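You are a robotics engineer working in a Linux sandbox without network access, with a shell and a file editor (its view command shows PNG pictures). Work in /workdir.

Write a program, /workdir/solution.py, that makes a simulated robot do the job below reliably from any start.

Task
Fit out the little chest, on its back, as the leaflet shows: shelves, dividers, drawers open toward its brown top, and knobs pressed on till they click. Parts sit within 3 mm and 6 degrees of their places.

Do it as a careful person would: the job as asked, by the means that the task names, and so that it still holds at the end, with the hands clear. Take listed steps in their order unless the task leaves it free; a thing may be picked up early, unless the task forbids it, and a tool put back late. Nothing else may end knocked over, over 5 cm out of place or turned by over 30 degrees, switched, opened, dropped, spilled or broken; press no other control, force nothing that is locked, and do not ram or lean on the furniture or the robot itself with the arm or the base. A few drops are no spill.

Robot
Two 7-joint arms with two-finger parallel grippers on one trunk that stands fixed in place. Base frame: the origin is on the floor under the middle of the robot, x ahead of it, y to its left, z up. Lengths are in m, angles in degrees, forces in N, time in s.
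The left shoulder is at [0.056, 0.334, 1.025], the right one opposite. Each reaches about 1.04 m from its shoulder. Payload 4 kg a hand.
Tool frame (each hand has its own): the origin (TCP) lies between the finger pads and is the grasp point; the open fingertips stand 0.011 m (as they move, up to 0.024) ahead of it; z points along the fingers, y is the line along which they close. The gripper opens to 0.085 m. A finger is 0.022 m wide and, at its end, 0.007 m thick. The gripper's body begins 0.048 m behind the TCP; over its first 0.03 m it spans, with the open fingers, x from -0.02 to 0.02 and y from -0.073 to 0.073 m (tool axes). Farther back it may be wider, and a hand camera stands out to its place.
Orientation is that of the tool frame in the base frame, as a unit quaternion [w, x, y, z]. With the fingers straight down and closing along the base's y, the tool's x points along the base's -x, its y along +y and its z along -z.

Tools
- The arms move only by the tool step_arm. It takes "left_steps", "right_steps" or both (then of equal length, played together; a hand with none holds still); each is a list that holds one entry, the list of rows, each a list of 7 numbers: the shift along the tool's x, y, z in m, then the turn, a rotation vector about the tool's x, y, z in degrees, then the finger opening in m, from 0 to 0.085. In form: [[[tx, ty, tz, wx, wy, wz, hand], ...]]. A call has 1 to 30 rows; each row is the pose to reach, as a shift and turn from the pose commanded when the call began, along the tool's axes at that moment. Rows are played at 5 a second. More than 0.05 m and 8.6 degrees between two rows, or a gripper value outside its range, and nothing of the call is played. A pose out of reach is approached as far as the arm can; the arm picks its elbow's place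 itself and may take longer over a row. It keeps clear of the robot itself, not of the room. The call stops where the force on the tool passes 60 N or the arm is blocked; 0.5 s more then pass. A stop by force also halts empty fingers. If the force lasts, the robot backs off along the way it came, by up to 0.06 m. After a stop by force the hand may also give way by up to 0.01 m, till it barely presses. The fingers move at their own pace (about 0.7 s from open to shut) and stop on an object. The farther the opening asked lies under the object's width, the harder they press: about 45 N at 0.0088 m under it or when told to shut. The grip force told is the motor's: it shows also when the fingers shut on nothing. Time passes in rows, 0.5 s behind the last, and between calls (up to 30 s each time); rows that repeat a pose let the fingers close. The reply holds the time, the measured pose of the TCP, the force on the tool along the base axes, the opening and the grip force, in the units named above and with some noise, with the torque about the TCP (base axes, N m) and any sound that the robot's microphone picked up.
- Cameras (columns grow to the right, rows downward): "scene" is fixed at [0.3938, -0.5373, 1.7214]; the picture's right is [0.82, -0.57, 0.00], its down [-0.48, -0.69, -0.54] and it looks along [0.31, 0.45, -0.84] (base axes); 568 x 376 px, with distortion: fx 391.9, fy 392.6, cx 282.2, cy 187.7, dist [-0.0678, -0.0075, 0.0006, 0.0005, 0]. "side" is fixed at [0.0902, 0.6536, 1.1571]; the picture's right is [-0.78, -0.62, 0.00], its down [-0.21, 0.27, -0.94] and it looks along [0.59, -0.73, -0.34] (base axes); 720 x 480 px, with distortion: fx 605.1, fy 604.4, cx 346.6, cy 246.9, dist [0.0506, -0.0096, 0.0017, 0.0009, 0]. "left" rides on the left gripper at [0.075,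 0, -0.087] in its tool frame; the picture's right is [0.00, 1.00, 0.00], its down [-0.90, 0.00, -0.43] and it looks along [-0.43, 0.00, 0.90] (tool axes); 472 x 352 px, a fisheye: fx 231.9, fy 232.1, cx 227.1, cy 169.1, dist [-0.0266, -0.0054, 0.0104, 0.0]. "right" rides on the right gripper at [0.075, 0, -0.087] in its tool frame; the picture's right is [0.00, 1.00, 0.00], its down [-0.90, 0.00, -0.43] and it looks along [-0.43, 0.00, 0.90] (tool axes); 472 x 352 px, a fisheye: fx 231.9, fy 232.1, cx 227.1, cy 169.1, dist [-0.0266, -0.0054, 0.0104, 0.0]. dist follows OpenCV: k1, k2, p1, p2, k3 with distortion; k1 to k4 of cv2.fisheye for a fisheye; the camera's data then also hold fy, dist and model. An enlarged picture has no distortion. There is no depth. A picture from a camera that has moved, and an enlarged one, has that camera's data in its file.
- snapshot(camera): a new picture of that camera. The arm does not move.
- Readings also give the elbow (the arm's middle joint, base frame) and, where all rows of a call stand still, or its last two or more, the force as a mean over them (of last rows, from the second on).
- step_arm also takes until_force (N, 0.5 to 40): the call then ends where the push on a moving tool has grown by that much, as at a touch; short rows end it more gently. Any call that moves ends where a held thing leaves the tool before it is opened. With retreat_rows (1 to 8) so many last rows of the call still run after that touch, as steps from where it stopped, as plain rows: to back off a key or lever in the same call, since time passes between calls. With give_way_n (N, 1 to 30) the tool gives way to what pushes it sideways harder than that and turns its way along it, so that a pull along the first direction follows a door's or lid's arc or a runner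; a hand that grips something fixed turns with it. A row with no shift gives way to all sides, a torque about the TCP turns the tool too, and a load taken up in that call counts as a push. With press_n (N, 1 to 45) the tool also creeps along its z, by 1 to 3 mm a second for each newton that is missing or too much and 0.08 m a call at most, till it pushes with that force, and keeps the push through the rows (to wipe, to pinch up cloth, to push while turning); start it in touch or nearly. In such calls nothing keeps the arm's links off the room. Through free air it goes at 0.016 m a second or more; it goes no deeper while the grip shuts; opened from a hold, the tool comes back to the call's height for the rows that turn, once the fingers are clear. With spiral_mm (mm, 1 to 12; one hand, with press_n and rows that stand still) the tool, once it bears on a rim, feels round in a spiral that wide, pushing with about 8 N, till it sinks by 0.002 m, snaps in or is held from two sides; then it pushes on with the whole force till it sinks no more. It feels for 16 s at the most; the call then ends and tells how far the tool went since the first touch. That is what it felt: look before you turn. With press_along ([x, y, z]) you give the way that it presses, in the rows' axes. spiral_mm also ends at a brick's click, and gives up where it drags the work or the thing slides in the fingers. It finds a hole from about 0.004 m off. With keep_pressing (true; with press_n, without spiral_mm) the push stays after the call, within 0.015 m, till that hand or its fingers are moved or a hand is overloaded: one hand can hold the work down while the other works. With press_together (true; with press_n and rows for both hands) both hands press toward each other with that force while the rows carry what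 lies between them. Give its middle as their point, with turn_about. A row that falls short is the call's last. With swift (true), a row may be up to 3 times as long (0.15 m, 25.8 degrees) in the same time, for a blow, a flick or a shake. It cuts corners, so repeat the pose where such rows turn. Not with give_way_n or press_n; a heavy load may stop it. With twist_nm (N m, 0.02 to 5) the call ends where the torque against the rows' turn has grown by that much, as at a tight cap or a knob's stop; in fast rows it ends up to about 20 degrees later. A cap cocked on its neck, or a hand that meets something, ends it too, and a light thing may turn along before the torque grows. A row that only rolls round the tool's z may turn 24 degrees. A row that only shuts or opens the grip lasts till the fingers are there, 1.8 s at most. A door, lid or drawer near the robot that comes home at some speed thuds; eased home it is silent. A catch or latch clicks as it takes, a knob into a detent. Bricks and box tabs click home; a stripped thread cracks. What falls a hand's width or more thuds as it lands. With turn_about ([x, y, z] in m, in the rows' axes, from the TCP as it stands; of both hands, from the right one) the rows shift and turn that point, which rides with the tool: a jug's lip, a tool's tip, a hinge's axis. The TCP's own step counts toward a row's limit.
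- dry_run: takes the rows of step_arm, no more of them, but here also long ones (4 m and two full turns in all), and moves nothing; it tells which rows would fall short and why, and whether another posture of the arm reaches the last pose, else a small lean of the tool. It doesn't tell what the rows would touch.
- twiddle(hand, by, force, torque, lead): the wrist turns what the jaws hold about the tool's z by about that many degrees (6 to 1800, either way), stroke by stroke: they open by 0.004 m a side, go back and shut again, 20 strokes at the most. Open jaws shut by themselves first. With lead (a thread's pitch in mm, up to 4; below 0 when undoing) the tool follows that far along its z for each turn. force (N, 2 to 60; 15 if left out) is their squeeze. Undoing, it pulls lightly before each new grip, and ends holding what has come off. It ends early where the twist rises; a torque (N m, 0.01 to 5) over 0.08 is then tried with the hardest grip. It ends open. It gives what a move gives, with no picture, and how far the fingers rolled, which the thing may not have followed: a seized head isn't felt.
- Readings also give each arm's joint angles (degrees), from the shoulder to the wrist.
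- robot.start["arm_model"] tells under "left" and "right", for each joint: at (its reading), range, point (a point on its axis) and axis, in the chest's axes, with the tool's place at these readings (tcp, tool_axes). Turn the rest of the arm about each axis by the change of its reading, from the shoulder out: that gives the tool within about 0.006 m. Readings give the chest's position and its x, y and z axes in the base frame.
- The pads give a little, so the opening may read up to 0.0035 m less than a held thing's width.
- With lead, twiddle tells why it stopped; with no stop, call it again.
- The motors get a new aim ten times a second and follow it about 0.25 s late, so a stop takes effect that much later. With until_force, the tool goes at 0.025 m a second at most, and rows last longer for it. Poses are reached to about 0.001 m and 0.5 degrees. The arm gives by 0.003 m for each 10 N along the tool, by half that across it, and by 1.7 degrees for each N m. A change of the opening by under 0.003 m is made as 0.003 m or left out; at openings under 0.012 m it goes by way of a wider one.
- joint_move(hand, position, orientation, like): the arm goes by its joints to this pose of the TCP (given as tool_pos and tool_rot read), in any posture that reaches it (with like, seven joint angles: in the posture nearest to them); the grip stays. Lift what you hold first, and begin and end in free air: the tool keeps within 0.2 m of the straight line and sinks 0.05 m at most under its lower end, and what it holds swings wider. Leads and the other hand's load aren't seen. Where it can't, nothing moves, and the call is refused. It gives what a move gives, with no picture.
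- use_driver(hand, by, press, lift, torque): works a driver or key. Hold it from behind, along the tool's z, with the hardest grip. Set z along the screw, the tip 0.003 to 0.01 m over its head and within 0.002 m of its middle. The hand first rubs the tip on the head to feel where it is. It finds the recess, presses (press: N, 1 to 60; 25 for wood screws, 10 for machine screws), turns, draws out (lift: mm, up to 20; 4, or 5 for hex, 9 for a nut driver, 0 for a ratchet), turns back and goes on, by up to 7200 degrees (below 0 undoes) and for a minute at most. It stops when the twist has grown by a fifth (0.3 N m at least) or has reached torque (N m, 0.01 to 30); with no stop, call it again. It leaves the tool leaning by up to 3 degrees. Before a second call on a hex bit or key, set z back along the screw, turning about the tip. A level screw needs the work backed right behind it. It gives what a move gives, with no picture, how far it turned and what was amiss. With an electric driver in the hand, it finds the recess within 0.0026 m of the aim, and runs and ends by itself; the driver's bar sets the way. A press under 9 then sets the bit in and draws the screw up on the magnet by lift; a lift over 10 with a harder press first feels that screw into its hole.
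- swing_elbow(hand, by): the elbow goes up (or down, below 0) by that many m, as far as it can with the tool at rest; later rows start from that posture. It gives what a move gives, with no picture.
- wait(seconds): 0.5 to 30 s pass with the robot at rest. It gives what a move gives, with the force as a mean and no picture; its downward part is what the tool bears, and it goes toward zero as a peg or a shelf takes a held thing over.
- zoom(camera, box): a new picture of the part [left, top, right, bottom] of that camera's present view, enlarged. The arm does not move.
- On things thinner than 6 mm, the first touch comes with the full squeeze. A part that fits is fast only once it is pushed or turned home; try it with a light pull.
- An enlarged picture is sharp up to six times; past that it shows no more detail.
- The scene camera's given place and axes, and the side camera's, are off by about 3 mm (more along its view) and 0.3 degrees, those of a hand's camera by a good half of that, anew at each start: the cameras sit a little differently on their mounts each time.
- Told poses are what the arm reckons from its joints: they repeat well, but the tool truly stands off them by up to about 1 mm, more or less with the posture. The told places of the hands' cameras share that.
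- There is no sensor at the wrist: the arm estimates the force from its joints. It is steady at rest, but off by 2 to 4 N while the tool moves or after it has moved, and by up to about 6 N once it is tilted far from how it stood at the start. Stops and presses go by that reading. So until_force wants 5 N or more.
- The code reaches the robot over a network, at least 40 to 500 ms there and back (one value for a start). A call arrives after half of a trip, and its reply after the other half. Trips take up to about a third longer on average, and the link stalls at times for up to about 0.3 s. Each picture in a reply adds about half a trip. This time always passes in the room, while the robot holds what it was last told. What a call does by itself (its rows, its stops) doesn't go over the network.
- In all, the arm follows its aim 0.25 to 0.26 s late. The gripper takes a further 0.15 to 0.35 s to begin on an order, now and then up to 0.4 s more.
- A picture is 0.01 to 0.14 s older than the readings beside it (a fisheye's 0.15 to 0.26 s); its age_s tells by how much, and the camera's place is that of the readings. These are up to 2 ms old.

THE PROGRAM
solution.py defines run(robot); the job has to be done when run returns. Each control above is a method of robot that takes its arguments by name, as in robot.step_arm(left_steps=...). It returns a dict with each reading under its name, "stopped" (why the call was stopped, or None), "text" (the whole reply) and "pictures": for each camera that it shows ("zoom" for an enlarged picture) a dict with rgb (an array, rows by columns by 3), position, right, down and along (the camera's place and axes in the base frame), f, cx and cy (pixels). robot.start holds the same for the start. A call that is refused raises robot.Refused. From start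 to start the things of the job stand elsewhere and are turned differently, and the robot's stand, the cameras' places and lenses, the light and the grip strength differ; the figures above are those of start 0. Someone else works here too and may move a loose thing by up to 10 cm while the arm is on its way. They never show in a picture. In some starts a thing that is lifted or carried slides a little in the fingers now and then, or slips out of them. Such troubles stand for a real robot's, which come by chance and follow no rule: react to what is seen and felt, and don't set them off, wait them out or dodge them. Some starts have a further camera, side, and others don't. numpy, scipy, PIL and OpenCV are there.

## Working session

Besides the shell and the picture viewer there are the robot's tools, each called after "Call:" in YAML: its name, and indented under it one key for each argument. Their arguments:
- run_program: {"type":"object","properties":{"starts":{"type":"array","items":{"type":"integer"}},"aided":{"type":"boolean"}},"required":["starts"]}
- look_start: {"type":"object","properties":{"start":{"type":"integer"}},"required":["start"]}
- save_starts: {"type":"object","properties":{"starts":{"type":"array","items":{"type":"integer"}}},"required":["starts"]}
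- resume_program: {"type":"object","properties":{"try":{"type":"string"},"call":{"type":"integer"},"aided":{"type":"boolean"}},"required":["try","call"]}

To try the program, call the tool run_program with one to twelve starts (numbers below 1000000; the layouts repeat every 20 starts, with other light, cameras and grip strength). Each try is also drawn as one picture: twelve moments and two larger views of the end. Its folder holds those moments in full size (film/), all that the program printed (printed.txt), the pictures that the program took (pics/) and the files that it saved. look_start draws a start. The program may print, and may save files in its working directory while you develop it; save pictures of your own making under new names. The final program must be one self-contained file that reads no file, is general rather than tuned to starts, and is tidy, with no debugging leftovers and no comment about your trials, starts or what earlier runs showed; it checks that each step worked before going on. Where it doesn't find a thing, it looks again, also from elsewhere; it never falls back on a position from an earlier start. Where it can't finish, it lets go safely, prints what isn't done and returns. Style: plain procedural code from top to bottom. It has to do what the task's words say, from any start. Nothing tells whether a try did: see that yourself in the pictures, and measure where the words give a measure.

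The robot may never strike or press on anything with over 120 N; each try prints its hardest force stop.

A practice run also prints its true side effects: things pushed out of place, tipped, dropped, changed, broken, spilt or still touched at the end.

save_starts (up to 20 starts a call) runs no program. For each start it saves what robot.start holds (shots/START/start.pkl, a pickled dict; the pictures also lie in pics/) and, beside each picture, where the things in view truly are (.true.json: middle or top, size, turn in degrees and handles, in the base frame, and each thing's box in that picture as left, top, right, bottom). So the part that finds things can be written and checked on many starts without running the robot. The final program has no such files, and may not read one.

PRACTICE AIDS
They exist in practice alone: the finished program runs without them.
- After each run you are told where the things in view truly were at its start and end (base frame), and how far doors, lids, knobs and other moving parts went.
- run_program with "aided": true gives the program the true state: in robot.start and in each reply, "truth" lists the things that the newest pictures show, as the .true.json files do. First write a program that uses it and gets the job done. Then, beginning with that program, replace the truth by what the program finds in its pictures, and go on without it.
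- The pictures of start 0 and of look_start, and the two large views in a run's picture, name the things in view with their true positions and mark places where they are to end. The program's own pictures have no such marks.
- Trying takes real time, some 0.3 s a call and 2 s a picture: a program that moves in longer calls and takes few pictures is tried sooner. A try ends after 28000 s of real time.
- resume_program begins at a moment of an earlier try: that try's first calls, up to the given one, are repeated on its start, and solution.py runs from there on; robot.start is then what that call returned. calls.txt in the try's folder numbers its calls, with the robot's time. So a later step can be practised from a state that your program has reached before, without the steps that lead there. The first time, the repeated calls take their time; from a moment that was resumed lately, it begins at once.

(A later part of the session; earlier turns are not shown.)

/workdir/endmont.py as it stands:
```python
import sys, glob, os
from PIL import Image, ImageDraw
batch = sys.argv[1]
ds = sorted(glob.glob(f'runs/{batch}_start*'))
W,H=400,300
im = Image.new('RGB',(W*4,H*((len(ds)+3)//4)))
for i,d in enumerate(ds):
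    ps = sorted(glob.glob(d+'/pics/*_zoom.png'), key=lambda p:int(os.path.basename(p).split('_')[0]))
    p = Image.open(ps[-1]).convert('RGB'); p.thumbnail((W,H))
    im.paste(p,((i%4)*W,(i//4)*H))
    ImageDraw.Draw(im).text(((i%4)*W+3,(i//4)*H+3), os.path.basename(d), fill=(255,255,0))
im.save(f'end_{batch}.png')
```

View /workdir/end_019.png

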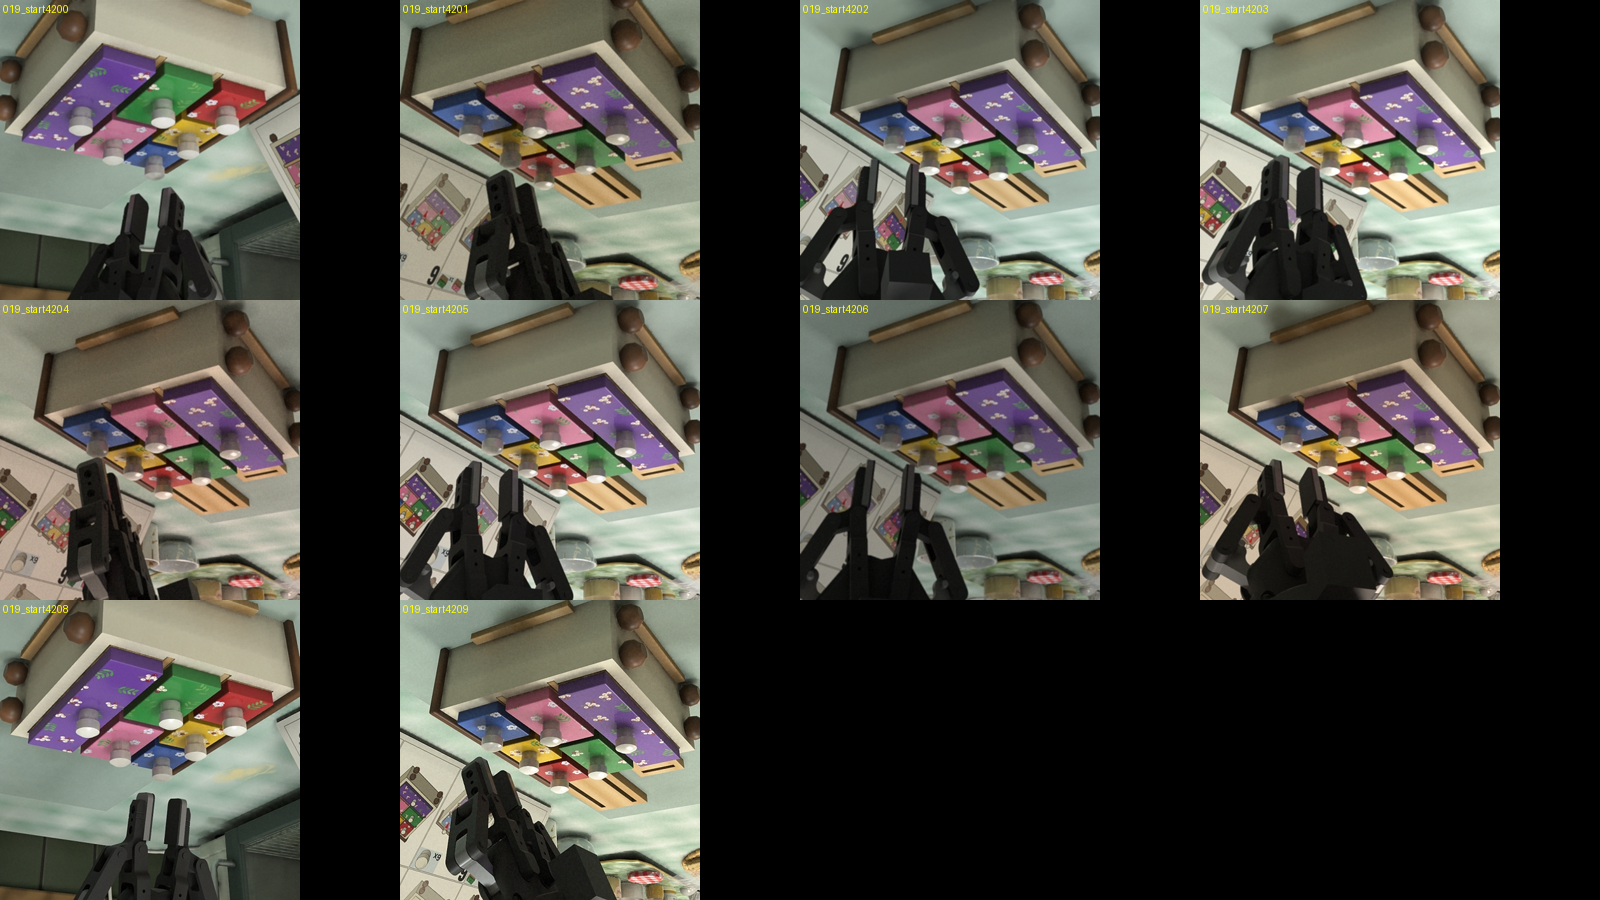

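Call:
run_program:
  starts: [4210,4211,4212,4213,4214,4215,4216,4217,4218,4219]

```text
start 4210: the program ran to its end; ended at 954 s after 563 calls; force stops 0; side effects: none; picture: runs/020_start4210/film.png
truly, at the start (base frame, m): chest shelf middle [0.715, 0.295, 0.794], turned -90.0 degrees; chest shelf middle [0.765, 0.295, 0.794], turned -90.0 degrees; chest divider middle [0.64, 0.285, 0.797], turned -90.0 degrees; chest divider middle [0.64, 0.24, 0.797], turned -90.0 degrees; chest divider middle [0.64, 0.195, 0.797], turned -90.0 degrees; red little drawer middle [0.693, -0.426, 0.781], turned 37.0 degrees; yellow little drawer middle [0.524, 0.427, 0.803], turned 8.0 degrees; blue little drawer middle [0.672, -0.211, 0.803], turned -146.0 degrees; green little drawer middle [0.665, -0.3, 0.803], turned 0.0 degrees; pink little drawer middle [0.57, -0.135, 0.803], turned -90.0 degrees; purple little drawer middle [0.821, -0.165, 0.801], turned 19.0 degrees; drawer knob middle [0.51, -0.218, 0.778], turned -22.0 degrees; drawer knob middle [0.537, -0.363, 0.778], turned -1.0 degrees; drawer knob middle [0.496, 0.312, 0.778], turned 106.0 degrees; drawer knob middle [0.658, 0.437, 0.778], turned -171.0 degrees; drawer knob middle [0.475, 0.201, 0.778], turned 140.0 degrees
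truly, at the end (base frame, m): chest shelf middle [0.606, 0.05, 0.806], turned -90.0 degrees; chest shelf middle [0.655, 0.05, 0.806], turned -90.0 degrees; chest divider middle [0.679, 0.022, 0.803], turned -90.0 degrees; chest divider middle [0.679, 0.078, 0.803], turned -90.0 degrees; chest divider middle [0.63, 0.05, 0.803], turned -90.0 degrees; red little drawer middle [0.679, 0.106, 0.815], turned -90.0 degrees; yellow little drawer middle [0.68, 0.05, 0.815], turned -90.0 degrees; blue little drawer middle [0.679, -0.007, 0.815], turned -90.0 degrees; green little drawer middle [0.631, 0.092, 0.815], turned -90.0 degrees; pink little drawer middle [0.631, 0.008, 0.815], turned -90.0 degrees; purple little drawer middle [0.582, 0.05, 0.815], turned -90.0 degrees; drawer knob middle [0.631, 0.008, 0.851], turned 72.0 degrees; drawer knob middle [0.582, 0.05, 0.851], turned 110.0 degrees; drawer knob middle [0.631, 0.092, 0.851], turned 167.0 degrees; drawer knob middle [0.679, -0.007, 0.851], turned -158.0 degrees; drawer knob middle [0.679, 0.106, 0.851], turned -139.0 degrees
The chest is fitted out.

start 4211: the program ran to its end; ended at 1191 s after 566 calls; force stops 0; side effects: none; picture: runs/020_start4211/film.png
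truly, at the start (base frame, m): chest shelf middle [0.765, 0.295, 0.794], turned -90.0 degrees; chest shelf middle [0.815, 0.295, 0.794], turned -90.0 degrees; chest divider middle [0.69, 0.285, 0.797], turned -90.0 degrees; chest divider middle [0.69, 0.24, 0.797], turned -90.0 degrees; chest divider middle [0.69, 0.195, 0.797], turned -90.0 degrees; red little drawer middle [0.623, -0.389, 0.8], turned 103.0 degrees; yellow little drawer middle [0.538, 0.194, 0.803], turned -131.0 degrees; blue little drawer middle [0.715, -0.12, 0.803], turned 0.0 degrees; green little drawer middle [0.594, -0.266, 0.803], turned -114.0 degrees; pink little drawer middle [0.719, -0.207, 0.803], turned 100.0 degrees; purple little drawer middle [0.857, -0.142, 0.802], turned 156.0 degrees; drawer knob middle [0.791, -0.319, 0.778], turned -89.0 degrees; drawer knob middle [0.839, -0.303, 0.778], turned 53.0 degrees; drawer knob middle [0.621, 0.298, 0.778], turned -59.0 degrees; drawer knob middle [0.534, 0.421, 0.778], turned -15.0 degrees; drawer knob middle [0.72, 0.343, 0.778], turned 36.0 degrees
truly, at the end (base frame, m): chest shelf middle [0.655, 0.049, 0.806], turned -90.0 degrees; chest shelf middle [0.705, 0.05, 0.806], turned -90.0 degrees; chest divider middle [0.729, 0.022, 0.803], turned -90.0 degrees; chest divider middle [0.729, 0.078, 0.803], turned -90.0 degrees; chest divider middle [0.68, 0.05, 0.803], turned -90.0 degrees; red little drawer middle [0.73, 0.106, 0.815], turned -90.0 degrees; yellow little drawer middle [0.73, 0.05, 0.815], turned -90.0 degrees; blue little drawer middle [0.73, -0.006, 0.815], turned -90.0 degrees; green little drawer middle [0.681, 0.092, 0.815], turned -90.0 degrees; pink little drawer middle [0.681, 0.008, 0.815], turned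 -90.0 degrees; purple little drawer middle [0.631, 0.05, 0.815], turned -90.0 degrees; drawer knob middle [0.631, 0.05, 0.851], turned -1.0 degrees; drawer knob middle [0.73, -0.006, 0.851], turned 18.0 degrees; drawer knob middle [0.73, 0.106, 0.851], turned 16.0 degrees; drawer knob middle [0.73, 0.05, 0.851], turned 76.0 degrees; drawer knob middle [0.681, 0.008, 0.851], turned 81.0 degrees
The chest is fitted out.

start 4212: the program ran to its end; ended at 1012 s after 559 calls; force stops 0; side effects: none; picture: runs/020_start4212/film.png
truly, at the start (base frame, m): chest shelf middle [0.715, 0.245, 0.794], turned -90.0 degrees; chest shelf middle [0.765, 0.245, 0.794], turned -90.0 degrees; chest divider middle [0.64, 0.235, 0.797], turned -90.0 degrees; chest divider middle [0.64, 0.19, 0.797], turned -90.0 degrees; chest divider middle [0.64, 0.145, 0.797], turned -90.0 degrees; red little drawer middle [0.495, -0.264, 0.803], turned -155.0 degrees; yellow little drawer middle [0.593, 0.389, 0.803], turned 37.0 degrees; blue little drawer middle [0.483, -0.349, 0.803], turned -49.0 degrees; green little drawer middle [0.582, -0.392, 0.803], turned 44.0 degrees; pink little drawer middle [0.57, -0.185, 0.803], turned -90.0 degrees; purple little drawer middle [0.779, -0.197, 0.803], turned -64.0 degrees; drawer knob middle [0.699, -0.431, 0.769], turned 8.0 degrees; drawer knob middle [0.767, -0.339, 0.778], turned -176.0 degrees; drawer knob middle [0.486, 0.218, 0.778], turned -161.0 degrees; drawer knob middle [0.49, 0.363, 0.778], turned -40.0 degrees; drawer knob middle [0.591, 0.335, 0.778], turned 87.0 degrees
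truly, at the end (base frame, m): chest shelf middle [0.606, 0.001, 0.806], turned -90.0 degrees; chest shelf middle [0.655, 0.0, 0.806], turned -90.0 degrees; chest divider middle [0.679, -0.028, 0.803], turned -90.0 degrees; chest divider middle [0.679, 0.028, 0.803], turned -90.0 degrees; chest divider middle [0.631, 0.0, 0.803], turned -90.0 degrees; red little drawer middle [0.68, 0.056, 0.815], turned -90.0 degrees; yellow little drawer middle [0.68, 0.0, 0.815], turned -90.0 degrees; blue little drawer middle [0.679, -0.055, 0.815], turned -90.0 degrees; green little drawer middle [0.63, 0.041, 0.815], turned -90.0 degrees; pink little drawer middle [0.631, -0.042, 0.815], turned -90.0 degrees; purple little drawer middle [0.581, 0.001, 0.815], turned -90.0 degrees; drawer knob middle [0.679, -0.055, 0.851], turned -140.0 degrees; drawer knob middle [0.581, 0.001, 0.851], turned -73.0 degrees; drawer knob middle [0.68, 0.056, 0.851], turned -86.0 degrees; drawer knob middle [0.631, -0.042, 0.851], turned -162.0 degrees; drawer knob middle [0.68, 0.0, 0.851], turned 178.0 degrees
The chest is fitted out.

start 4213: the program ran to its end; ended at 818 s after 514 calls; force stops 0; side effects: none; picture: runs/020_start4213/film.png
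truly, at the start (base frame, m): chest shelf middle [0.665, 0.145, 0.794], turned -90.0 degrees; chest shelf middle [0.715, 0.145, 0.794], turned -90.0 degrees; chest divider middle [0.59, 0.135, 0.797], turned -90.0 degrees; chest divider middle [0.59, 0.09, 0.797], turned -90.0 degrees; chest divider middle [0.59, 0.045, 0.797], turned -90.0 degrees; red little drawer middle [0.474, -0.507, 0.803], turned 104.0 degrees; yellow little drawer middle [0.551, 0.195, 0.803], turned -96.0 degrees; blue little drawer middle [0.615, -0.27, 0.803], turned 0.0 degrees; green little drawer middle [0.632, -0.439, 0.803], turned -112.0 degrees; pink little drawer middle [0.52, -0.285, 0.803], turned -90.0 degrees; purple little drawer middle [0.79, -0.279, 0.8], turned -172.0 degrees; drawer knob middle [0.478, -0.435, 0.778], turned -134.0 degrees; drawer knob middle [0.54, -0.492, 0.778], turned 28.0 degrees; drawer knob middle [0.485, 0.032, 0.778], turned -81.0 degrees; drawer knob middle [0.543, 0.272, 0.778], turned -32.0 degrees; drawer knob middle [0.497, 0.281, 0.778], turned -91.0 degrees
truly, at the end (base frame, m): chest shelf middle [0.556, -0.1, 0.806], turned -90.0 degrees; chest shelf middle [0.605, -0.1, 0.806], turned -90.0 degrees; chest divider middle [0.629, -0.128, 0.803], turned -90.0 degrees; chest divider middle [0.629, -0.072, 0.803], turned -90.0 degrees; chest divider middle [0.58, -0.1, 0.803], turned -90.0 degrees; red little drawer middle [0.63, -0.044, 0.815], turned -90.0 degrees; yellow little drawer middle [0.63, -0.1, 0.815], turned -90.0 degrees; blue little drawer middle [0.629, -0.155, 0.815], turned -90.0 degrees; green little drawer middle [0.581, -0.058, 0.815], turned -91.0 degrees; pink little drawer middle [0.581, -0.142, 0.815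], turned -90.0 degrees; purple little drawer middle [0.532, -0.1, 0.815], turned -90.0 degrees; drawer knob middle [0.63, -0.044, 0.851], turned -168.0 degrees; drawer knob middle [0.629, -0.155, 0.851], turned -20.0 degrees; drawer knob middle [0.532, -0.1, 0.851], turned -142.0 degrees; drawer knob middle [0.63, -0.1, 0.851], turned -49.0 degrees; drawer knob middle [0.581, -0.142, 0.851], turned -1.0 degrees
The chest is fitted out.

start 4214: the program ran to its end; ended at 973 s after 558 calls; force stops 0; side effects: none; picture: runs/020_start4214/film.png
truly, at the start (base frame, m): chest shelf middle [0.715, 0.345, 0.794], turned -90.0 degrees; chest shelf middle [0.765, 0.345, 0.794], turned -90.0 degrees; chest divider middle [0.64, 0.335, 0.797], turned -90.0 degrees; chest divider middle [0.64, 0.29, 0.797], turned -90.0 degrees; chest divider middle [0.64, 0.245, 0.797], turned -90.0 degrees; red little drawer middle [0.518, -0.216, 0.803], turned 165.0 degrees; yellow little drawer middle [0.653, 0.482, 0.803], turned -87.0 degrees; blue little drawer middle [0.665, -0.07, 0.803], turned 0.0 degrees; green little drawer middle [0.599, -0.302, 0.803], turned -57.0 degrees; pink little drawer middle [0.57, -0.085, 0.803], turned -90.0 degrees; purple little drawer middle [0.841, -0.103, 0.794], turned 90.0 degrees; drawer knob middle [0.556, -0.377, 0.769], turned -111.0 degrees; drawer knob middle [0.737, -0.198, 0.778], turned -81.0 degrees; drawer knob middle [0.492, 0.287, 0.778], turned -40.0 degrees; drawer knob middle [0.633, 0.362, 0.778], turned 102.0 degrees; drawer knob middle [0.51, 0.489, 0.778], turned -60.0 degrees
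truly, at the end (base frame, m): chest shelf middle [0.606, 0.099, 0.806], turned 90.0 degrees; chest shelf middle [0.655, 0.1, 0.806], turned 90.0 degrees; chest divider middle [0.679, 0.072, 0.803], turned -90.0 degrees; chest divider middle [0.63, 0.1, 0.803], turned -90.0 degrees; chest divider middle [0.68, 0.128, 0.803], turned -90.0 degrees; red little drawer middle [0.68, 0.156, 0.815], turned -90.0 degrees; yellow little drawer middle [0.68, 0.1, 0.815], turned -90.0 degrees; blue little drawer middle [0.68, 0.044, 0.815], turned -90.0 degrees; green little drawer middle [0.631, 0.143, 0.815], turned -90.0 degrees; pink little drawer middle [0.631, 0.059, 0.815], turned -90.0 degrees; purple little drawer middle [0.582, 0.1, 0.815], turned -90.0 degrees; drawer knob middle [0.582, 0.1, 0.851], turned -6.0 degrees; drawer knob middle [0.631, 0.059, 0.851], turned 6.0 degrees; drawer knob middle [0.68, 0.1, 0.851], turned 8.0 degrees; drawer knob middle [0.68, 0.044, 0.851], turned 58.0 degrees; drawer knob middle [0.631, 0.143, 0.851], turned -13.0 degrees
The chest is fitted out.

start 4215: the program ran to its end; ended at 1043 s after 522 calls; force stops 0; side effects: none; picture: runs/020_start4215/film.png
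truly, at the start (base frame, m): chest shelf middle [0.715, 0.195, 0.794], turned -90.0 degrees; chest shelf middle [0.765, 0.195, 0.794], turned -90.0 degrees; chest divider middle [0.64, 0.185, 0.797], turned -90.0 degrees; chest divider middle [0.64, 0.14, 0.797], turned -90.0 degrees; chest divider middle [0.64, 0.095, 0.797], turned -90.0 degrees; red little drawer middle [0.756, -0.427, 0.803], turned 51.0 degrees; yellow little drawer middle [0.658, 0.332, 0.803], turned 0.0 degrees; blue little drawer middle [0.665, -0.22, 0.803], turned 0.0 degrees; green little drawer middle [0.632, -0.336, 0.803], turned -166.0 degrees; pink little drawer middle [0.57, -0.235, 0.803], turned -90.0 degrees; purple little drawer middle [0.853, -0.25, 0.799], turned -139.0 degrees; drawer knob middle [0.512, -0.409, 0.778], turned -109.0 degrees; drawer knob middle [0.563, -0.484, 0.769], turned -53.0 degrees; drawer knob middle [0.514, 0.211, 0.778], turned 166.0 degrees; drawer knob middle [0.684, 0.269, 0.778], turned -40.0 degrees; drawer knob middle [0.692, 0.085, 0.778], turned 118.0 degrees
truly, at the end (base frame, m): chest shelf middle [0.606, -0.051, 0.806], turned -90.0 degrees; chest shelf middle [0.654, -0.051, 0.806], turned -90.0 degrees; chest divider middle [0.68, -0.078, 0.803], turned -90.0 degrees; chest divider middle [0.679, -0.022, 0.803], turned -90.0 degrees; chest divider middle [0.63, -0.05, 0.803], turned -90.0 degrees; red little drawer middle [0.68, 0.006, 0.815], turned -90.0 degrees; yellow little drawer middle [0.679, -0.05, 0.815], turned -90.0 degrees; blue little drawer middle [0.679, -0.106, 0.815], turned -90.0 degrees; green little drawer middle [0.631, -0.008, 0.815], turned -90.0 degrees; pink little drawer middle [0.63, -0.093,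 0.815], turned -90.0 degrees; purple little drawer middle [0.58, -0.05, 0.815], turned -90.0 degrees; drawer knob middle [0.58, -0.05, 0.851], turned 8.0 degrees; drawer knob middle [0.679, -0.106, 0.851], turned -25.0 degrees; drawer knob middle [0.68, 0.006, 0.851], turned 54.0 degrees; drawer knob middle [0.679, -0.05, 0.851], turned -36.0 degrees; drawer knob middle [0.63, -0.093, 0.851], turned 148.0 degrees
The chest is fitted out.

start 4216: the program ran to its end; ended at 952 s after 541 calls; force stops 0; side effects: none; picture: runs/020_start4216/film.png
truly, at the start (base frame, m): chest shelf middle [0.665, 0.145, 0.794], turned -90.0 degrees; chest shelf middle [0.715, 0.145, 0.794], turned -90.0 degrees; chest divider middle [0.59, 0.135, 0.797], turned -90.0 degrees; chest divider middle [0.59, 0.09, 0.797], turned -90.0 degrees; chest divider middle [0.59, 0.045, 0.797], turned -90.0 degrees; red little drawer middle [0.57, -0.585, 0.781], turned -14.0 degrees; yellow little drawer middle [0.496, 0.243, 0.803], turned -48.0 degrees; blue little drawer middle [0.615, -0.27, 0.803], turned 0.0 degrees; green little drawer middle [0.446, -0.498, 0.803], turned -28.0 degrees; pink little drawer middle [0.52, -0.285, 0.803], turned -90.0 degrees; purple little drawer middle [0.752, -0.353, 0.803], turned -118.0 degrees; drawer knob middle [0.661, -0.51, 0.778], turned 67.0 degrees; drawer knob middle [0.652, -0.383, 0.778], turned 11.0 degrees; drawer knob middle [0.423, 0.178, 0.778], turned -77.0 degrees; drawer knob middle [0.617, 0.211, 0.778], turned -133.0 degrees; drawer knob middle [0.438, 0.125, 0.778], turned 118.0 degrees
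truly, at the end (base frame, m): chest shelf middle [0.556, -0.1, 0.806], turned -90.0 degrees; chest shelf middle [0.605, -0.1, 0.806], turned -90.0 degrees; chest divider middle [0.629, -0.128, 0.803], turned -90.0 degrees; chest divider middle [0.629, -0.072, 0.803], turned -90.0 degrees; chest divider middle [0.58, -0.1, 0.803], turned -90.0 degrees; red little drawer middle [0.629, -0.044, 0.815], turned -89.0 degrees; yellow little drawer middle [0.629, -0.1, 0.815], turned -89.0 degrees; blue little drawer middle [0.63, -0.155, 0.815], turned -90.0 degrees; green little drawer middle [0.581, -0.059, 0.815], turned -90.0 degrees; pink little drawer middle [0.581, -0.142, 0.815], turned -90.0 degrees; purple little drawer middle [0.532, -0.1, 0.815], turned -90.0 degrees; drawer knob middle [0.629, -0.044, 0.851], turned 28.0 degrees; drawer knob middle [0.63, -0.155, 0.851], turned -49.0 degrees; drawer knob middle [0.581, -0.059, 0.851], turned -168.0 degrees; drawer knob middle [0.629, -0.1, 0.851], turned 154.0 degrees; drawer knob middle [0.532, -0.1, 0.851], turned 38.0 degrees
The chest is fitted out.

start 4217: the program ran to its end; ended at 986 s after 532 calls; force stops 0; side effects: none; picture: runs/020_start4217/film.png
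truly, at the start (base frame, m): chest shelf middle [0.715, 0.145, 0.794], turned -90.0 degrees; chest shelf middle [0.765, 0.145, 0.794], turned -90.0 degrees; chest divider middle [0.64, 0.135, 0.797], turned -90.0 degrees; chest divider middle [0.64, 0.09, 0.797], turned -90.0 degrees; chest divider middle [0.64, 0.045, 0.797], turned -90.0 degrees; red little drawer middle [0.515, -0.378, 0.803], turned -175.0 degrees; yellow little drawer middle [0.563, 0.101, 0.803], turned 67.0 degrees; blue little drawer middle [0.665, -0.27, 0.803], turned 0.0 degrees; green little drawer middle [0.672, -0.5, 0.803], turned -30.0 degrees; pink little drawer middle [0.57, -0.285, 0.803], turned -90.0 degrees; purple little drawer middle [0.781, -0.322, 0.803], turned -99.0 degrees; drawer knob middle [0.661, -0.423, 0.778], turned 180.0 degrees; drawer knob middle [0.74, -0.432, 0.778], turned 38.0 degrees; drawer knob middle [0.525, 0.258, 0.778], turned 169.0 degrees; drawer knob middle [0.589, 0.248, 0.778], turned -61.0 degrees; drawer knob middle [0.515, 0.039, 0.778], turned 12.0 degrees
truly, at the end (base frame, m): chest shelf middle [0.606, -0.1, 0.806], turned -90.0 degrees; chest shelf middle [0.655, -0.1, 0.806], turned -90.0 degrees; chest divider middle [0.679, -0.071, 0.803], turned -90.0 degrees; chest divider middle [0.63, -0.1, 0.803], turned -90.0 degrees; chest divider middle [0.679, -0.127, 0.803], turned -90.0 degrees; red little drawer middle [0.68, -0.044, 0.815], turned -90.0 degrees; yellow little drawer middle [0.679, -0.099, 0.815], turned -90.0 degrees; blue little drawer middle [0.679, -0.155, 0.815], turned -90.0 degrees; green little drawer middle [0.631, -0.058, 0.815], turned -90.0 degrees; pink little drawer middle [0.631, -0.142, 0.815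], turned -90.0 degrees; purple little drawer middle [0.58, -0.098, 0.815], turned -90.0 degrees; drawer knob middle [0.679, -0.155, 0.851], turned 115.0 degrees; drawer knob middle [0.679, -0.099, 0.851], turned -10.0 degrees; drawer knob middle [0.68, -0.044, 0.851], turned 43.0 degrees; drawer knob middle [0.631, -0.142, 0.851], turned -75.0 degrees; drawer knob middle [0.58, -0.098, 0.851], turned -9.0 degrees
The chest is fitted out.

start 4218: the program ran to its end; ended at 1006 s after 571 calls; force stops 0; side effects: none; picture: runs/020_start4218/film.png
truly, at the start (base frame, m): chest shelf middle [0.765, 0.245, 0.794], turned -90.0 degrees; chest shelf middle [0.815, 0.245, 0.794], turned -90.0 degrees; chest divider middle [0.69, 0.235, 0.797], turned -90.0 degrees; chest divider middle [0.69, 0.19, 0.797], turned -90.0 degrees; chest divider middle [0.69, 0.145, 0.797], turned -90.0 degrees; red little drawer middle [0.715, -0.26, 0.803], turned 90.0 degrees; yellow little drawer middle [0.57, 0.189, 0.803], turned -93.0 degrees; blue little drawer middle [0.535, -0.272, 0.803], turned 155.0 degrees; green little drawer middle [0.649, -0.443, 0.8], turned 125.0 degrees; pink little drawer middle [0.62, -0.185, 0.803], turned -90.0 degrees; purple little drawer middle [0.846, -0.253, 0.803], turned 149.0 degrees; drawer knob middle [0.798, -0.368, 0.778], turned 167.0 degrees; drawer knob middle [0.691, -0.327, 0.778], turned -107.0 degrees; drawer knob middle [0.622, 0.362, 0.778], turned 153.0 degrees; drawer knob middle [0.565, 0.344, 0.778], turned 66.0 degrees; drawer knob middle [0.523, 0.226, 0.778], turned 54.0 degrees
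truly, at the end (base frame, m): chest shelf middle [0.655, 0.0, 0.806], turned -90.0 degrees; chest shelf middle [0.704, 0.0, 0.806], turned -90.0 degrees; chest divider middle [0.728, -0.028, 0.803], turned -90.0 degrees; chest divider middle [0.728, 0.028, 0.803], turned -90.0 degrees; chest divider middle [0.68, 0.0, 0.803], turned -90.0 degrees; red little drawer middle [0.729, 0.056, 0.815], turned -90.0 degrees; yellow little drawer middle [0.729, 0.0, 0.815], turned -90.0 degrees; blue little drawer middle [0.729, -0.055, 0.815], turned -90.0 degrees; green little drawer middle [0.681, 0.043, 0.815], turned -90.0 degrees; pink little drawer middle [0.68, -0.042, 0.815], turned -91.0 degrees; purple little drawer middle [0.631, 0.001, 0.815], turned -90.0 degrees; drawer knob middle [0.68, -0.042, 0.851], turned 118.0 degrees; drawer knob middle [0.631, 0.001, 0.851], turned -1.0 degrees; drawer knob middle [0.729, -0.055, 0.851], turned 80.0 degrees; drawer knob middle [0.729, 0.056, 0.851], turned 22.0 degrees; drawer knob middle [0.681, 0.043, 0.851], turned 128.0 degrees
The chest is fitted out.

start 4219: the program ran to its end; ended at 1074 s after 541 calls; force stops 0; side effects: none; picture: runs/020_start4219/film.png
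truly, at the start (base frame, m): chest shelf middle [0.765, 0.145, 0.794], turned -90.0 degrees; chest shelf middle [0.815, 0.145, 0.794], turned -90.0 degrees; chest divider middle [0.69, 0.135, 0.797], turned -90.0 degrees; chest divider middle [0.69, 0.09, 0.797], turned -90.0 degrees; chest divider middle [0.69, 0.045, 0.797], turned -90.0 degrees; red little drawer middle [0.553, -0.38, 0.803], turned 98.0 degrees; yellow little drawer middle [0.734, 0.292, 0.803], turned -145.0 degrees; blue little drawer middle [0.715, -0.27, 0.803], turned 0.0 degrees; green little drawer middle [0.569, -0.512, 0.803], turned -86.0 degrees; pink little drawer middle [0.62, -0.285, 0.803], turned -90.0 degrees; purple little drawer middle [0.869, -0.307, 0.801], turned 26.0 degrees; drawer knob middle [0.719, -0.508, 0.778], turned 0.0 degrees; drawer knob middle [0.669, -0.38, 0.778], turned -162.0 degrees; drawer knob middle [0.541, 0.148, 0.778], turned -168.0 degrees; drawer knob middle [0.537, 0.202, 0.778], turned 101.0 degrees; drawer knob middle [0.608, 0.269, 0.778], turned -41.0 degrees
truly, at the end (base frame, m): chest shelf middle [0.656, -0.1, 0.806], turned -90.0 degrees; chest shelf middle [0.705, -0.1, 0.806], turned -90.0 degrees; chest divider middle [0.729, -0.071, 0.803], turned -90.0 degrees; chest divider middle [0.68, -0.1, 0.803], turned -90.0 degrees; chest divider middle [0.729, -0.128, 0.803], turned -90.0 degrees; red little drawer middle [0.73, -0.044, 0.815], turned -90.0 degrees; yellow little drawer middle [0.73, -0.099, 0.815], turned -90.0 degrees; blue little drawer middle [0.729, -0.155, 0.815], turned -90.0 degrees; green little drawer middle [0.681, -0.058, 0.815], turned -90.0 degrees; pink little drawer middle [0.681, -0.141, 0.815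], turned -90.0 degrees; purple little drawer middle [0.632, -0.101, 0.815], turned -90.0 degrees; drawer knob middle [0.681, -0.141, 0.851], turned -44.0 degrees; drawer knob middle [0.632, -0.101, 0.851], turned -59.0 degrees; drawer knob middle [0.729, -0.155, 0.851], turned 113.0 degrees; drawer knob middle [0.73, -0.099, 0.851], turned 2.0 degrees; drawer knob middle [0.73, -0.044, 0.851], turned 17.0 degrees
The chest is fitted out.
```

```bash
cd /workdir && python3 endmont.py 020 && md5sum solution.py runs/020_start4214/solution.py && grep -n -i "shelf\|shelves" solution.py | head -50
```

```text
72a3162573be15244c62f285dfe16e20  solution.py
72a3162573be15244c62f285dfe16e20  runs/020_start4214/solution.py
1:"""Fit out the little chest as its leaflet shows: shelves, dividers, drawers, knobs.
34:SHELF, DIVIDER, KNOB = (0.169, 0.006, 0.050), (0.042, 0.006, 0.056), (0.018, 0.018, 0.018)
35:RACKS = {"shelf": (0.197, 0.081, RACK), "divider": (0.060, 0.120, RACK)}
36:SHELF_PLACES = [(0.0245, 0.0), (-0.0245, 0.0)]
609:    rows = [-INNER[0]] + [x + side * GROOVE for x, _ in sorted(SHELF_PLACES) for side in (-1, 1)] + [INNER[0]]
1037:    half = np.array(dict(drawers, shelf=SHELF, divider=DIVIDER, knob=KNOB)[name]) / 2
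1582:    taker, opening = other(hand), open_for(SHELF[1])
1678:    seats = [("shelf", frame((*place, -SHELF[2] / 2), across)) for place in SHELF_PLACES]
1951:    slack = {"shelf": (0.0015, 0.0004), "divider": (0.0007, 1), "knob": (0.0011, 0.0011)}.get(part.name, (0.0008, 0.0008))
```

View /workdir/end_020.png

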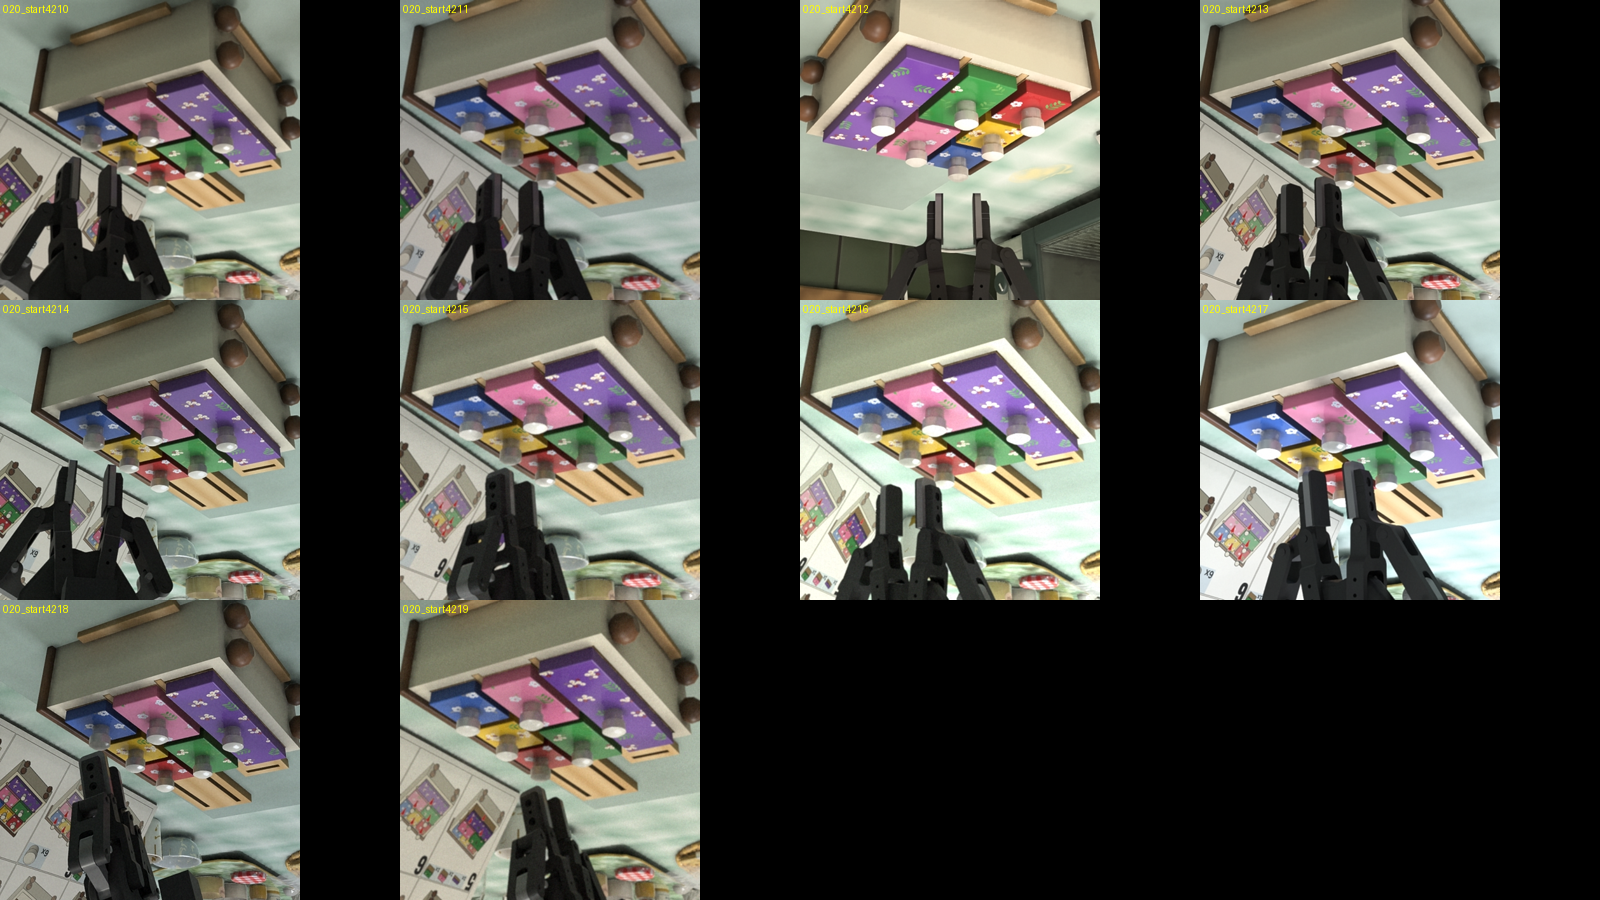

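View /workdir/runs/020_start4214/film.png

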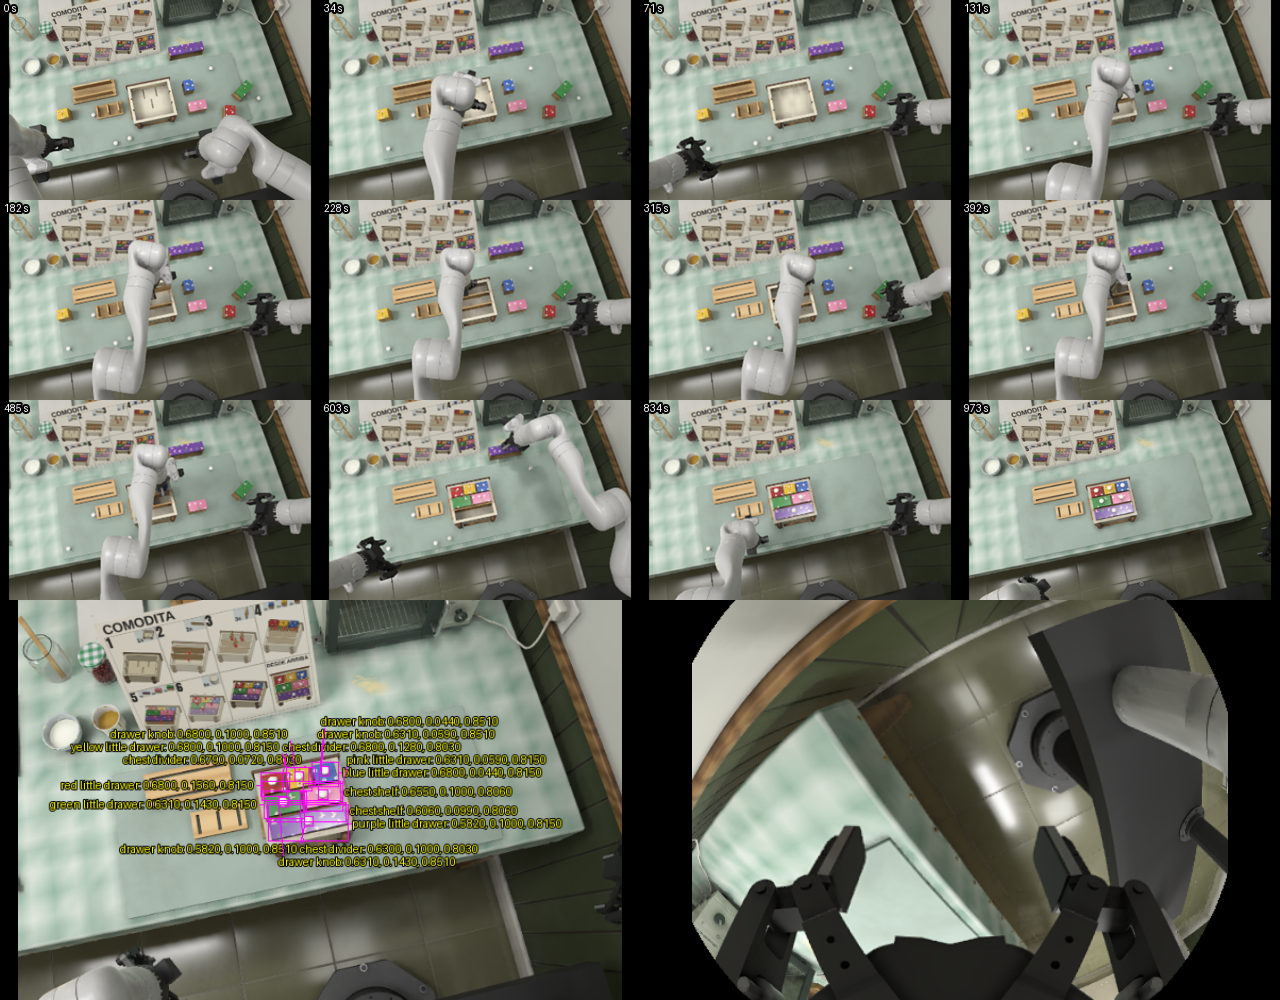

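```bash
cd /workdir && sed -n 1,60p solution.py && grep -n "^def " solution.py | awk -F'[ (]' '{printf "%s%s ", $1, $2}' && head -30 runs/020_start4214/calls.txt
```

```text
"""Fit out the little chest as its leaflet shows: shelves, dividers, drawers, knobs.

Poses are 4 x 4 matrices in the base frame, lengths are in m, angles in degrees.
The chest's frame lies in the middle of its rim, x toward the brown top, z up.
A part's frame lies in its middle, z up as it sits in the chest; a drawer is open toward its +y.
"""
from functools import lru_cache
from itertools import product
from types import SimpleNamespace

import cv2
import numpy as np
from scipy.optimize import least_squares
from scipy.spatial.transform import Rotation

X, Y, Z = np.eye(3)
HANDS = ("left", "right")

# The arms and hands.
UPPER_ARM, FOREARM, WRIST, STRETCH = 0.4208, 0.3144, 0.3095, 0.718
FULL_OPEN = 0.085
DOWN = np.diag([-1.0, 1.0, -1.0])

# The chest (half sizes) and the surfaces under it, from its rim.
INNER, OUTER, GROOVE_END, GROOVE, DEPTH, SLOT = (0.0705, 0.081), (0.0815, 0.092), 0.086, 0.0034, 0.050, 0.006
MAT_Z, TABLE_Z = -0.0615, -0.0705
MAT = ((-0.162, -0.42), (0.17, 0.42))
BENCH = ((-0.19, -0.60), (0.35, 0.50))
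NOMINAL_RIM, RACK, ROOM_WALL = 0.83, 0.010, -0.615

# The parts, and the leaflet's steps: kind, colour, size, place in the chest.
PLATE, WALL, PEG_RADIUS, PEG_HEIGHT = 0.0102, 0.004, 0.003, 0.008
HEAD_RADIUS, HEAD_HEIGHT, DOME, STEM_RADIUS = 0.009, 0.009, 0.0024, 0.0073
SHELF, DIVIDER, KNOB = (0.169, 0.006, 0.050), (0.042, 0.006, 0.056), (0.018, 0.018, 0.018)
RACKS = {"shelf": (0.197, 0.081, RACK), "divider": (0.060, 0.120, RACK)}
SHELF_PLACES = [(0.0245, 0.0), (-0.0245, 0.0)]
DIVIDER_PLACES = [(0.049, -0.028), (0.049, 0.028), (0.0, 0.0)]
DRAWER_DEPTH, DRAWER_HEIGHT, DRAWER_SEAT, KNOB_SEAT = 0.0415, 0.060, -0.0194, 0.0393
DRAWERS = [("red", 0.0485, (0.049, 0.056)), ("yellow", 0.0485, (0.049, 0.0)), ("blue", 0.0485, (0.049, -0.056)),
           ("green", 0.0765, (0.0, 0.042)), ("pink", 0.0765, (0.0, -0.042)), ("purple", 0.1587, (-0.049, 0.0))]

S = SimpleNamespace()


# ---------------------------------------------------------------- geometry

def unit(v):
    return v / np.maximum(np.linalg.norm(v, axis=-1, keepdims=True), 1e-12)


def dot(a, b):
    return (a * b).sum(-1)


def turn(vector):
    """Rotation matrices for rotation vectors in degrees."""
    vector = np.asarray(vector, float)
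    return Rotation.from_rotvec(vector.reshape(-1, 3), degrees=True).as_matrix().reshape(vector.shape + (3,))


47:defunit 51:defdot 55:defturn 61:defturn_of 66:defabout 70:defframe 77:definverse 82:defcarry 87:defshifted 91:deflevel 96:defraised 100:defwithdrawn 105:defturned 110:defapart 116:defbetween 122:defgrid 126:defbox 132:defskin 141:defgap 157:deffree_share 169:defhidden 175:deffingertip 180:deffinger_boxes 186:defbody_boxes 198:defhand_at 203:defhand_points 211:defchest_boxes 224:defground_boxes 228:defroom_boxes 237:defpart_boxes 247:defrack_boxes 251:defloose_boxes 257:defobstacles 266:defposture 282:defswept 292:defstrain 304:defwithin_reach 313:deftool 318:defstraight 324:defalong 329:defheed 336:defplay 360:defmove 365:defgrip 371:defroute 389:defswing 402:defcross 411:defother 415:defside_of 419:defrest_pose 424:defwatch_pose 433:defstand_by 438:defmake_room 448:deftravel 459:defholding 464:defwake 481:deftold_camera 486:defpicture 506:defball 510:deflookout 535:deflook 553:defline 561:defbox_edges 571:defdrum_edges 582:defbox_faces 596:defshape 607:defchest_shape 627:defboard_shape 637:defrack_shape 646:defdrawer_shape 660:defknob_shape 680:defcamera 684:defhand_boxes 688:defcovered 697:defunhidden 705:defdiscount 714:defbalance 725:defpaint 750:defshades 757:defridges 771:defpixel_index 778:deflikeness 808:defedges_seen 849:deflevers 855:defnudge 859:defdifference 865:defgathered 869:defsolve 882:defsupport 888:deffit 898:defpolish 912:defhome_in 924:defdistinct 935:defsift 945:deftriangulate 962:defcoloured 983:defspot_chest 999:defcalibrate 1026:defaligned 1035:defnew_part 1045:defset_racked 1050:defground 1056:defrested 1065:defaround 1070:defvacant 1079:defguesses 1102:defleeway 1111:defsettle 1120:deflikeliest 1128:defsearch 1141:defrummage 1170:defhollowness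 1190:defsquared 1199:defcorners 1203:defside_hands 1207:deffind_chest 1231:deflook_over 1239:defnew_rack 1251:defrefit 1259:deftake_stock 1276:definspect 1305:defleanings 1310:deflodged 1326:defcocked_poses 1336:deftumbled 1345:defpick_out 1368:defhunt 1380:deflocate 1392:deffirst_located 1399:defnext_part 1420:deftool_frame 1425:defside_grasps 1448:defpeg_grasps 1460:defskew_grasps 1474:defknob_grasps 1488:defgrasps 1499:defclearance 1508:defopen_for 1512:defentry_height 1517:deftaking_cost 1535:defspare_height 1544:deffitting_cost 1558:defalike_poses 1563:defresting_places 1580:defmeeting 1598:defplan 1643:defpointing 1650:defpushing_room 1655:defplan_shove 1675:defleaflet 1690:defrise 1696:deflet_go 1705:deflost 1715:defclose_on 1727:deftake 1752:defcheck_hold 1776:defsetting_cost 1782:deflay_down 1791:defset_down 1803:defput_aside 1818:defhand_over 1842:defin_sight_line 1847:defboth_views 1856:defhost 1862:defsight 1880:defline_up 1897:deffeel_in 1925:defsink 1931:defpress_till_click 1940:defentered 1947:defslide_in 1975:defbest_fit 1982:defreach_in 1990:defpush_home 2006:defpush_along 2016:defshove 2024:defstraighten 2044:defsee_home 2061:deffit_in 2080:defcarry_out 2096:deffill_one 2119:deffit_out 2132:defrun 1 12.9 s joint_move
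2 13.8 s step_arm
3 17.5 s joint_move
4 18.6 s step_arm
5 18.8 s zoom
6 21.8 s joint_move
7 22.9 s step_arm
8 23.0 s zoom
9 25.6 s joint_move
10 26.7 s step_arm
11 26.9 s zoom
12 33.8 s joint_move
13 34.9 s step_arm
14 35.0 s zoom
15 38.4 s joint_move
16 39.5 s step_arm
17 39.7 s zoom
18 42.8 s joint_move
19 43.7 s step_arm
20 43.9 s zoom
21 48.7 s joint_move
22 49.8 s step_arm
23 49.9 s zoom
24 54.8 s joint_move
25 55.9 s step_arm
26 56.1 s zoom
27 60.1 s joint_move
28 61.2 s step_arm
29 61.4 s zoom
30 64.6 s joint_move
```

```bash
cd /workdir && sed -n 1025,1130p solution.py
```

```text
def aligned(view, blockers):
    """The picture, with its camera's place corrected by the chest's edges."""
    spread = (0.001, 0.001, 0.0007, 0.05, 0.05, 0.15)
    chest, backing = fit(S.chest_looks, S.chest, [view], spread, blockers, reaches=(0.0025, 0.0015, 0.001, 0.0006))
    if backing > 0.35:
        view.fix = S.chest @ inverse(chest)
    return view


def new_part(name):
    drawers = {colour: (width, DRAWER_DEPTH, DRAWER_HEIGHT) for colour, width, _ in DRAWERS}
    half = np.array(dict(drawers, shelf=SHELF, divider=DIVIDER, knob=KNOB)[name]) / 2
    kind = "drawer" if name in drawers else "knob" if name == "knob" else "board"
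    looks = drawer_shape(half, name) if kind == "drawer" else knob_shape() if kind == "knob" else board_shape(half, True)
    colour = {"board": "wood", "knob": "white"}.get(kind, name)
    return SimpleNamespace(name=name, kind=kind, half=half, looks=looks, colour=colour, pose=None, spot=None, slot=None,
                           racked=kind == "board", adrift=False, placed=False, tries=0, misses=0)


def set_racked(part, racked):
    if part.kind == "board":
        part.racked, part.looks = racked, board_shape(part.half, racked)


def ground(points):
    """The height of the mat or the table under the points."""
    local = carry(inverse(S.bench), points)[..., :2]
    return S.bench[2, 3] + np.where(((local > MAT[0]) & (local < MAT[1])).all(-1), MAT_Z, TABLE_Z)


def rested(part, pose):
    """The pose laid flat on the ground if it nearly is so, else None."""
    axis = np.abs(pose[2, :3]).argmax()
    flat = turned(pose, np.degrees(np.cross(pose[:3, axis] * np.sign(pose[2, axis]), Z)), pose[:3, 3])
    flat[2, 3] = ground(pose[None, :3, 3])[0] + part.half[axis]
    distance, angle = apart(pose, flat)
    return flat if distance < (0.006 if part.racked else 0.003) and angle < 3 else None


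def around(part):
    """The things that may hide a part or lie under it."""
    return chest_boxes(S.chest) + loose_boxes(part) + ([] if part.racked else rack_boxes())


def vacant(part, poses):
    """Whether the part could lie at the poses without reaching into other things or into the ground."""
    length = 0.5 if part.kind == "knob" else 0.8
    core = grid(np.linspace(-length, length, 9), (-0.5, 0.5), (-0.5, 0.6)) * part.half
    ends = corners(part, poses, -0.003)
    clear = gap(carry(poses, core), around(part) + room_boxes(), 0.002) > 0.0005
    return clear & (ends[..., 2].min(-1) > ground(ends).min(-1) - 0.003)


def guesses(part, views, R, near=None):
    """Poses at which the part could rest on the bench, turned by R and any yaw, as far as its colour tells."""
    spacing = 0.004 if part.kind == "drawer" else 0.003
    spots = carry(S.bench, grid(*[np.arange(a, b, spacing) for a, b in zip(*BENCH)], [0]))
    if near:
        spots = spots[np.linalg.norm(spots[:, :2] - near[0][:2], axis=1) < near[1]]
    height = np.abs(R[2]) @ part.half
    spots[:, 2] = ground(spots) + 2 * height
    colour = "lit" if part.racked else part.colour
    least = 0.3 if near and part.kind == "drawer" else 0.5
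    spots = spots[coloured(spots, views, colour, least) >= (1 if part.kind == "drawer" else min(2, len(views)))]
    spots = spots[gap(spots[:, None] - np.outer((1, 1.7), height * Z), around(part) + room_boxes(), 0.002) > 0]
    if part.kind == "knob":
        turns = about(Z, np.arange(0, 360, 30 if abs(R[2, 2]) < 0.5 else 360)) @ R
        return frame(spots[:, None] - height * Z, turns).reshape(-1, 4, 4)
    step = np.degrees(0.004 / np.linalg.norm(part.half[:2]))
    turns = about(Z, np.arange(0, 360 if part.kind == "drawer" else 180, step)) @ R
    ends = [spots[:, None] + turns @ X * (1, 1, 0) * share * part.half[0] for share in (-0.7, -0.35, 0.35, 0.7)]
    likely = sum(coloured(end, views, colour, least) > 0 for end in ends) >= 3
    mark = (part.half[2] - PLATE / 2 if part.kind == "drawer" else part.half[2] * R[2, 2]) * Z
    return frame(spots[:, None] - height * Z - turns @ mark * (1, 1, 0), turns)[likely]


def leeway(part, pose, flat):
    """How far a part may differ from a guess, along its own axes; less so for one that lies flat on the ground."""
    turning = np.degrees(0.003 / np.linalg.norm(part.half[:2]))
    leaning = {"drawer": (7, 7, 7), "knob": (4, 4, 4), "board": (2, 1, 1)}[part.kind]
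    up = np.abs(pose[2, :3])
    spread = np.r_[np.full(3, 0.003 if part.kind == "drawer" else 0.002), up * turning + (1 - up) * leaning]
    return np.where(np.r_[up > 0.9, up < 0.9] & flat, np.repeat((0.0004, 0.1), 3), spread)


def settle(part, guess, views, flat, refine=fit):
    """Improve a guess at a part's pose, and tell its edges' support, its likeness and its merit."""
    pose, backing = refine(part.looks, guess, views, 1.5 * leeway(part, guess, flat), around(part))
    alike = likeness(part.looks, pose[None], views, 0.001)[0]
    borne = gap(carry(pose, skin([(np.eye(4), part.half)], 0.006)), around(part) + ground_boxes()) < 0.006
    merit = (backing + 0.4 * alike + 0.03 * flat) * vacant(part, pose) * borne
    return SimpleNamespace(pose=pose, backing=backing, alike=alike, flat=flat, merit=merit)


def likeliest(part, found, views):
    """The pose that the pictures bear out best, after polishing the few best; None if they bear out none."""
    found = sorted(found, key=lambda f: -f.merit)[:3]
    found += [settle(part, f.pose, views, f.flat and part.kind == "knob", polish) for f in found if found[0].backing < 0.8]
    found = [f for f in found if f.backing > 0.5 and f.backing + f.alike > 0.85 and f.merit > 0]
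    return max(found, key=lambda f: f.merit).pose if found else None


def search(part, views, near=None):
    """Fits of a part where it seems to rest on the bench."""
    small, blur, poses = part.kind == "knob", 0.003 if part.kind == "drawer" else 0.002, []
```

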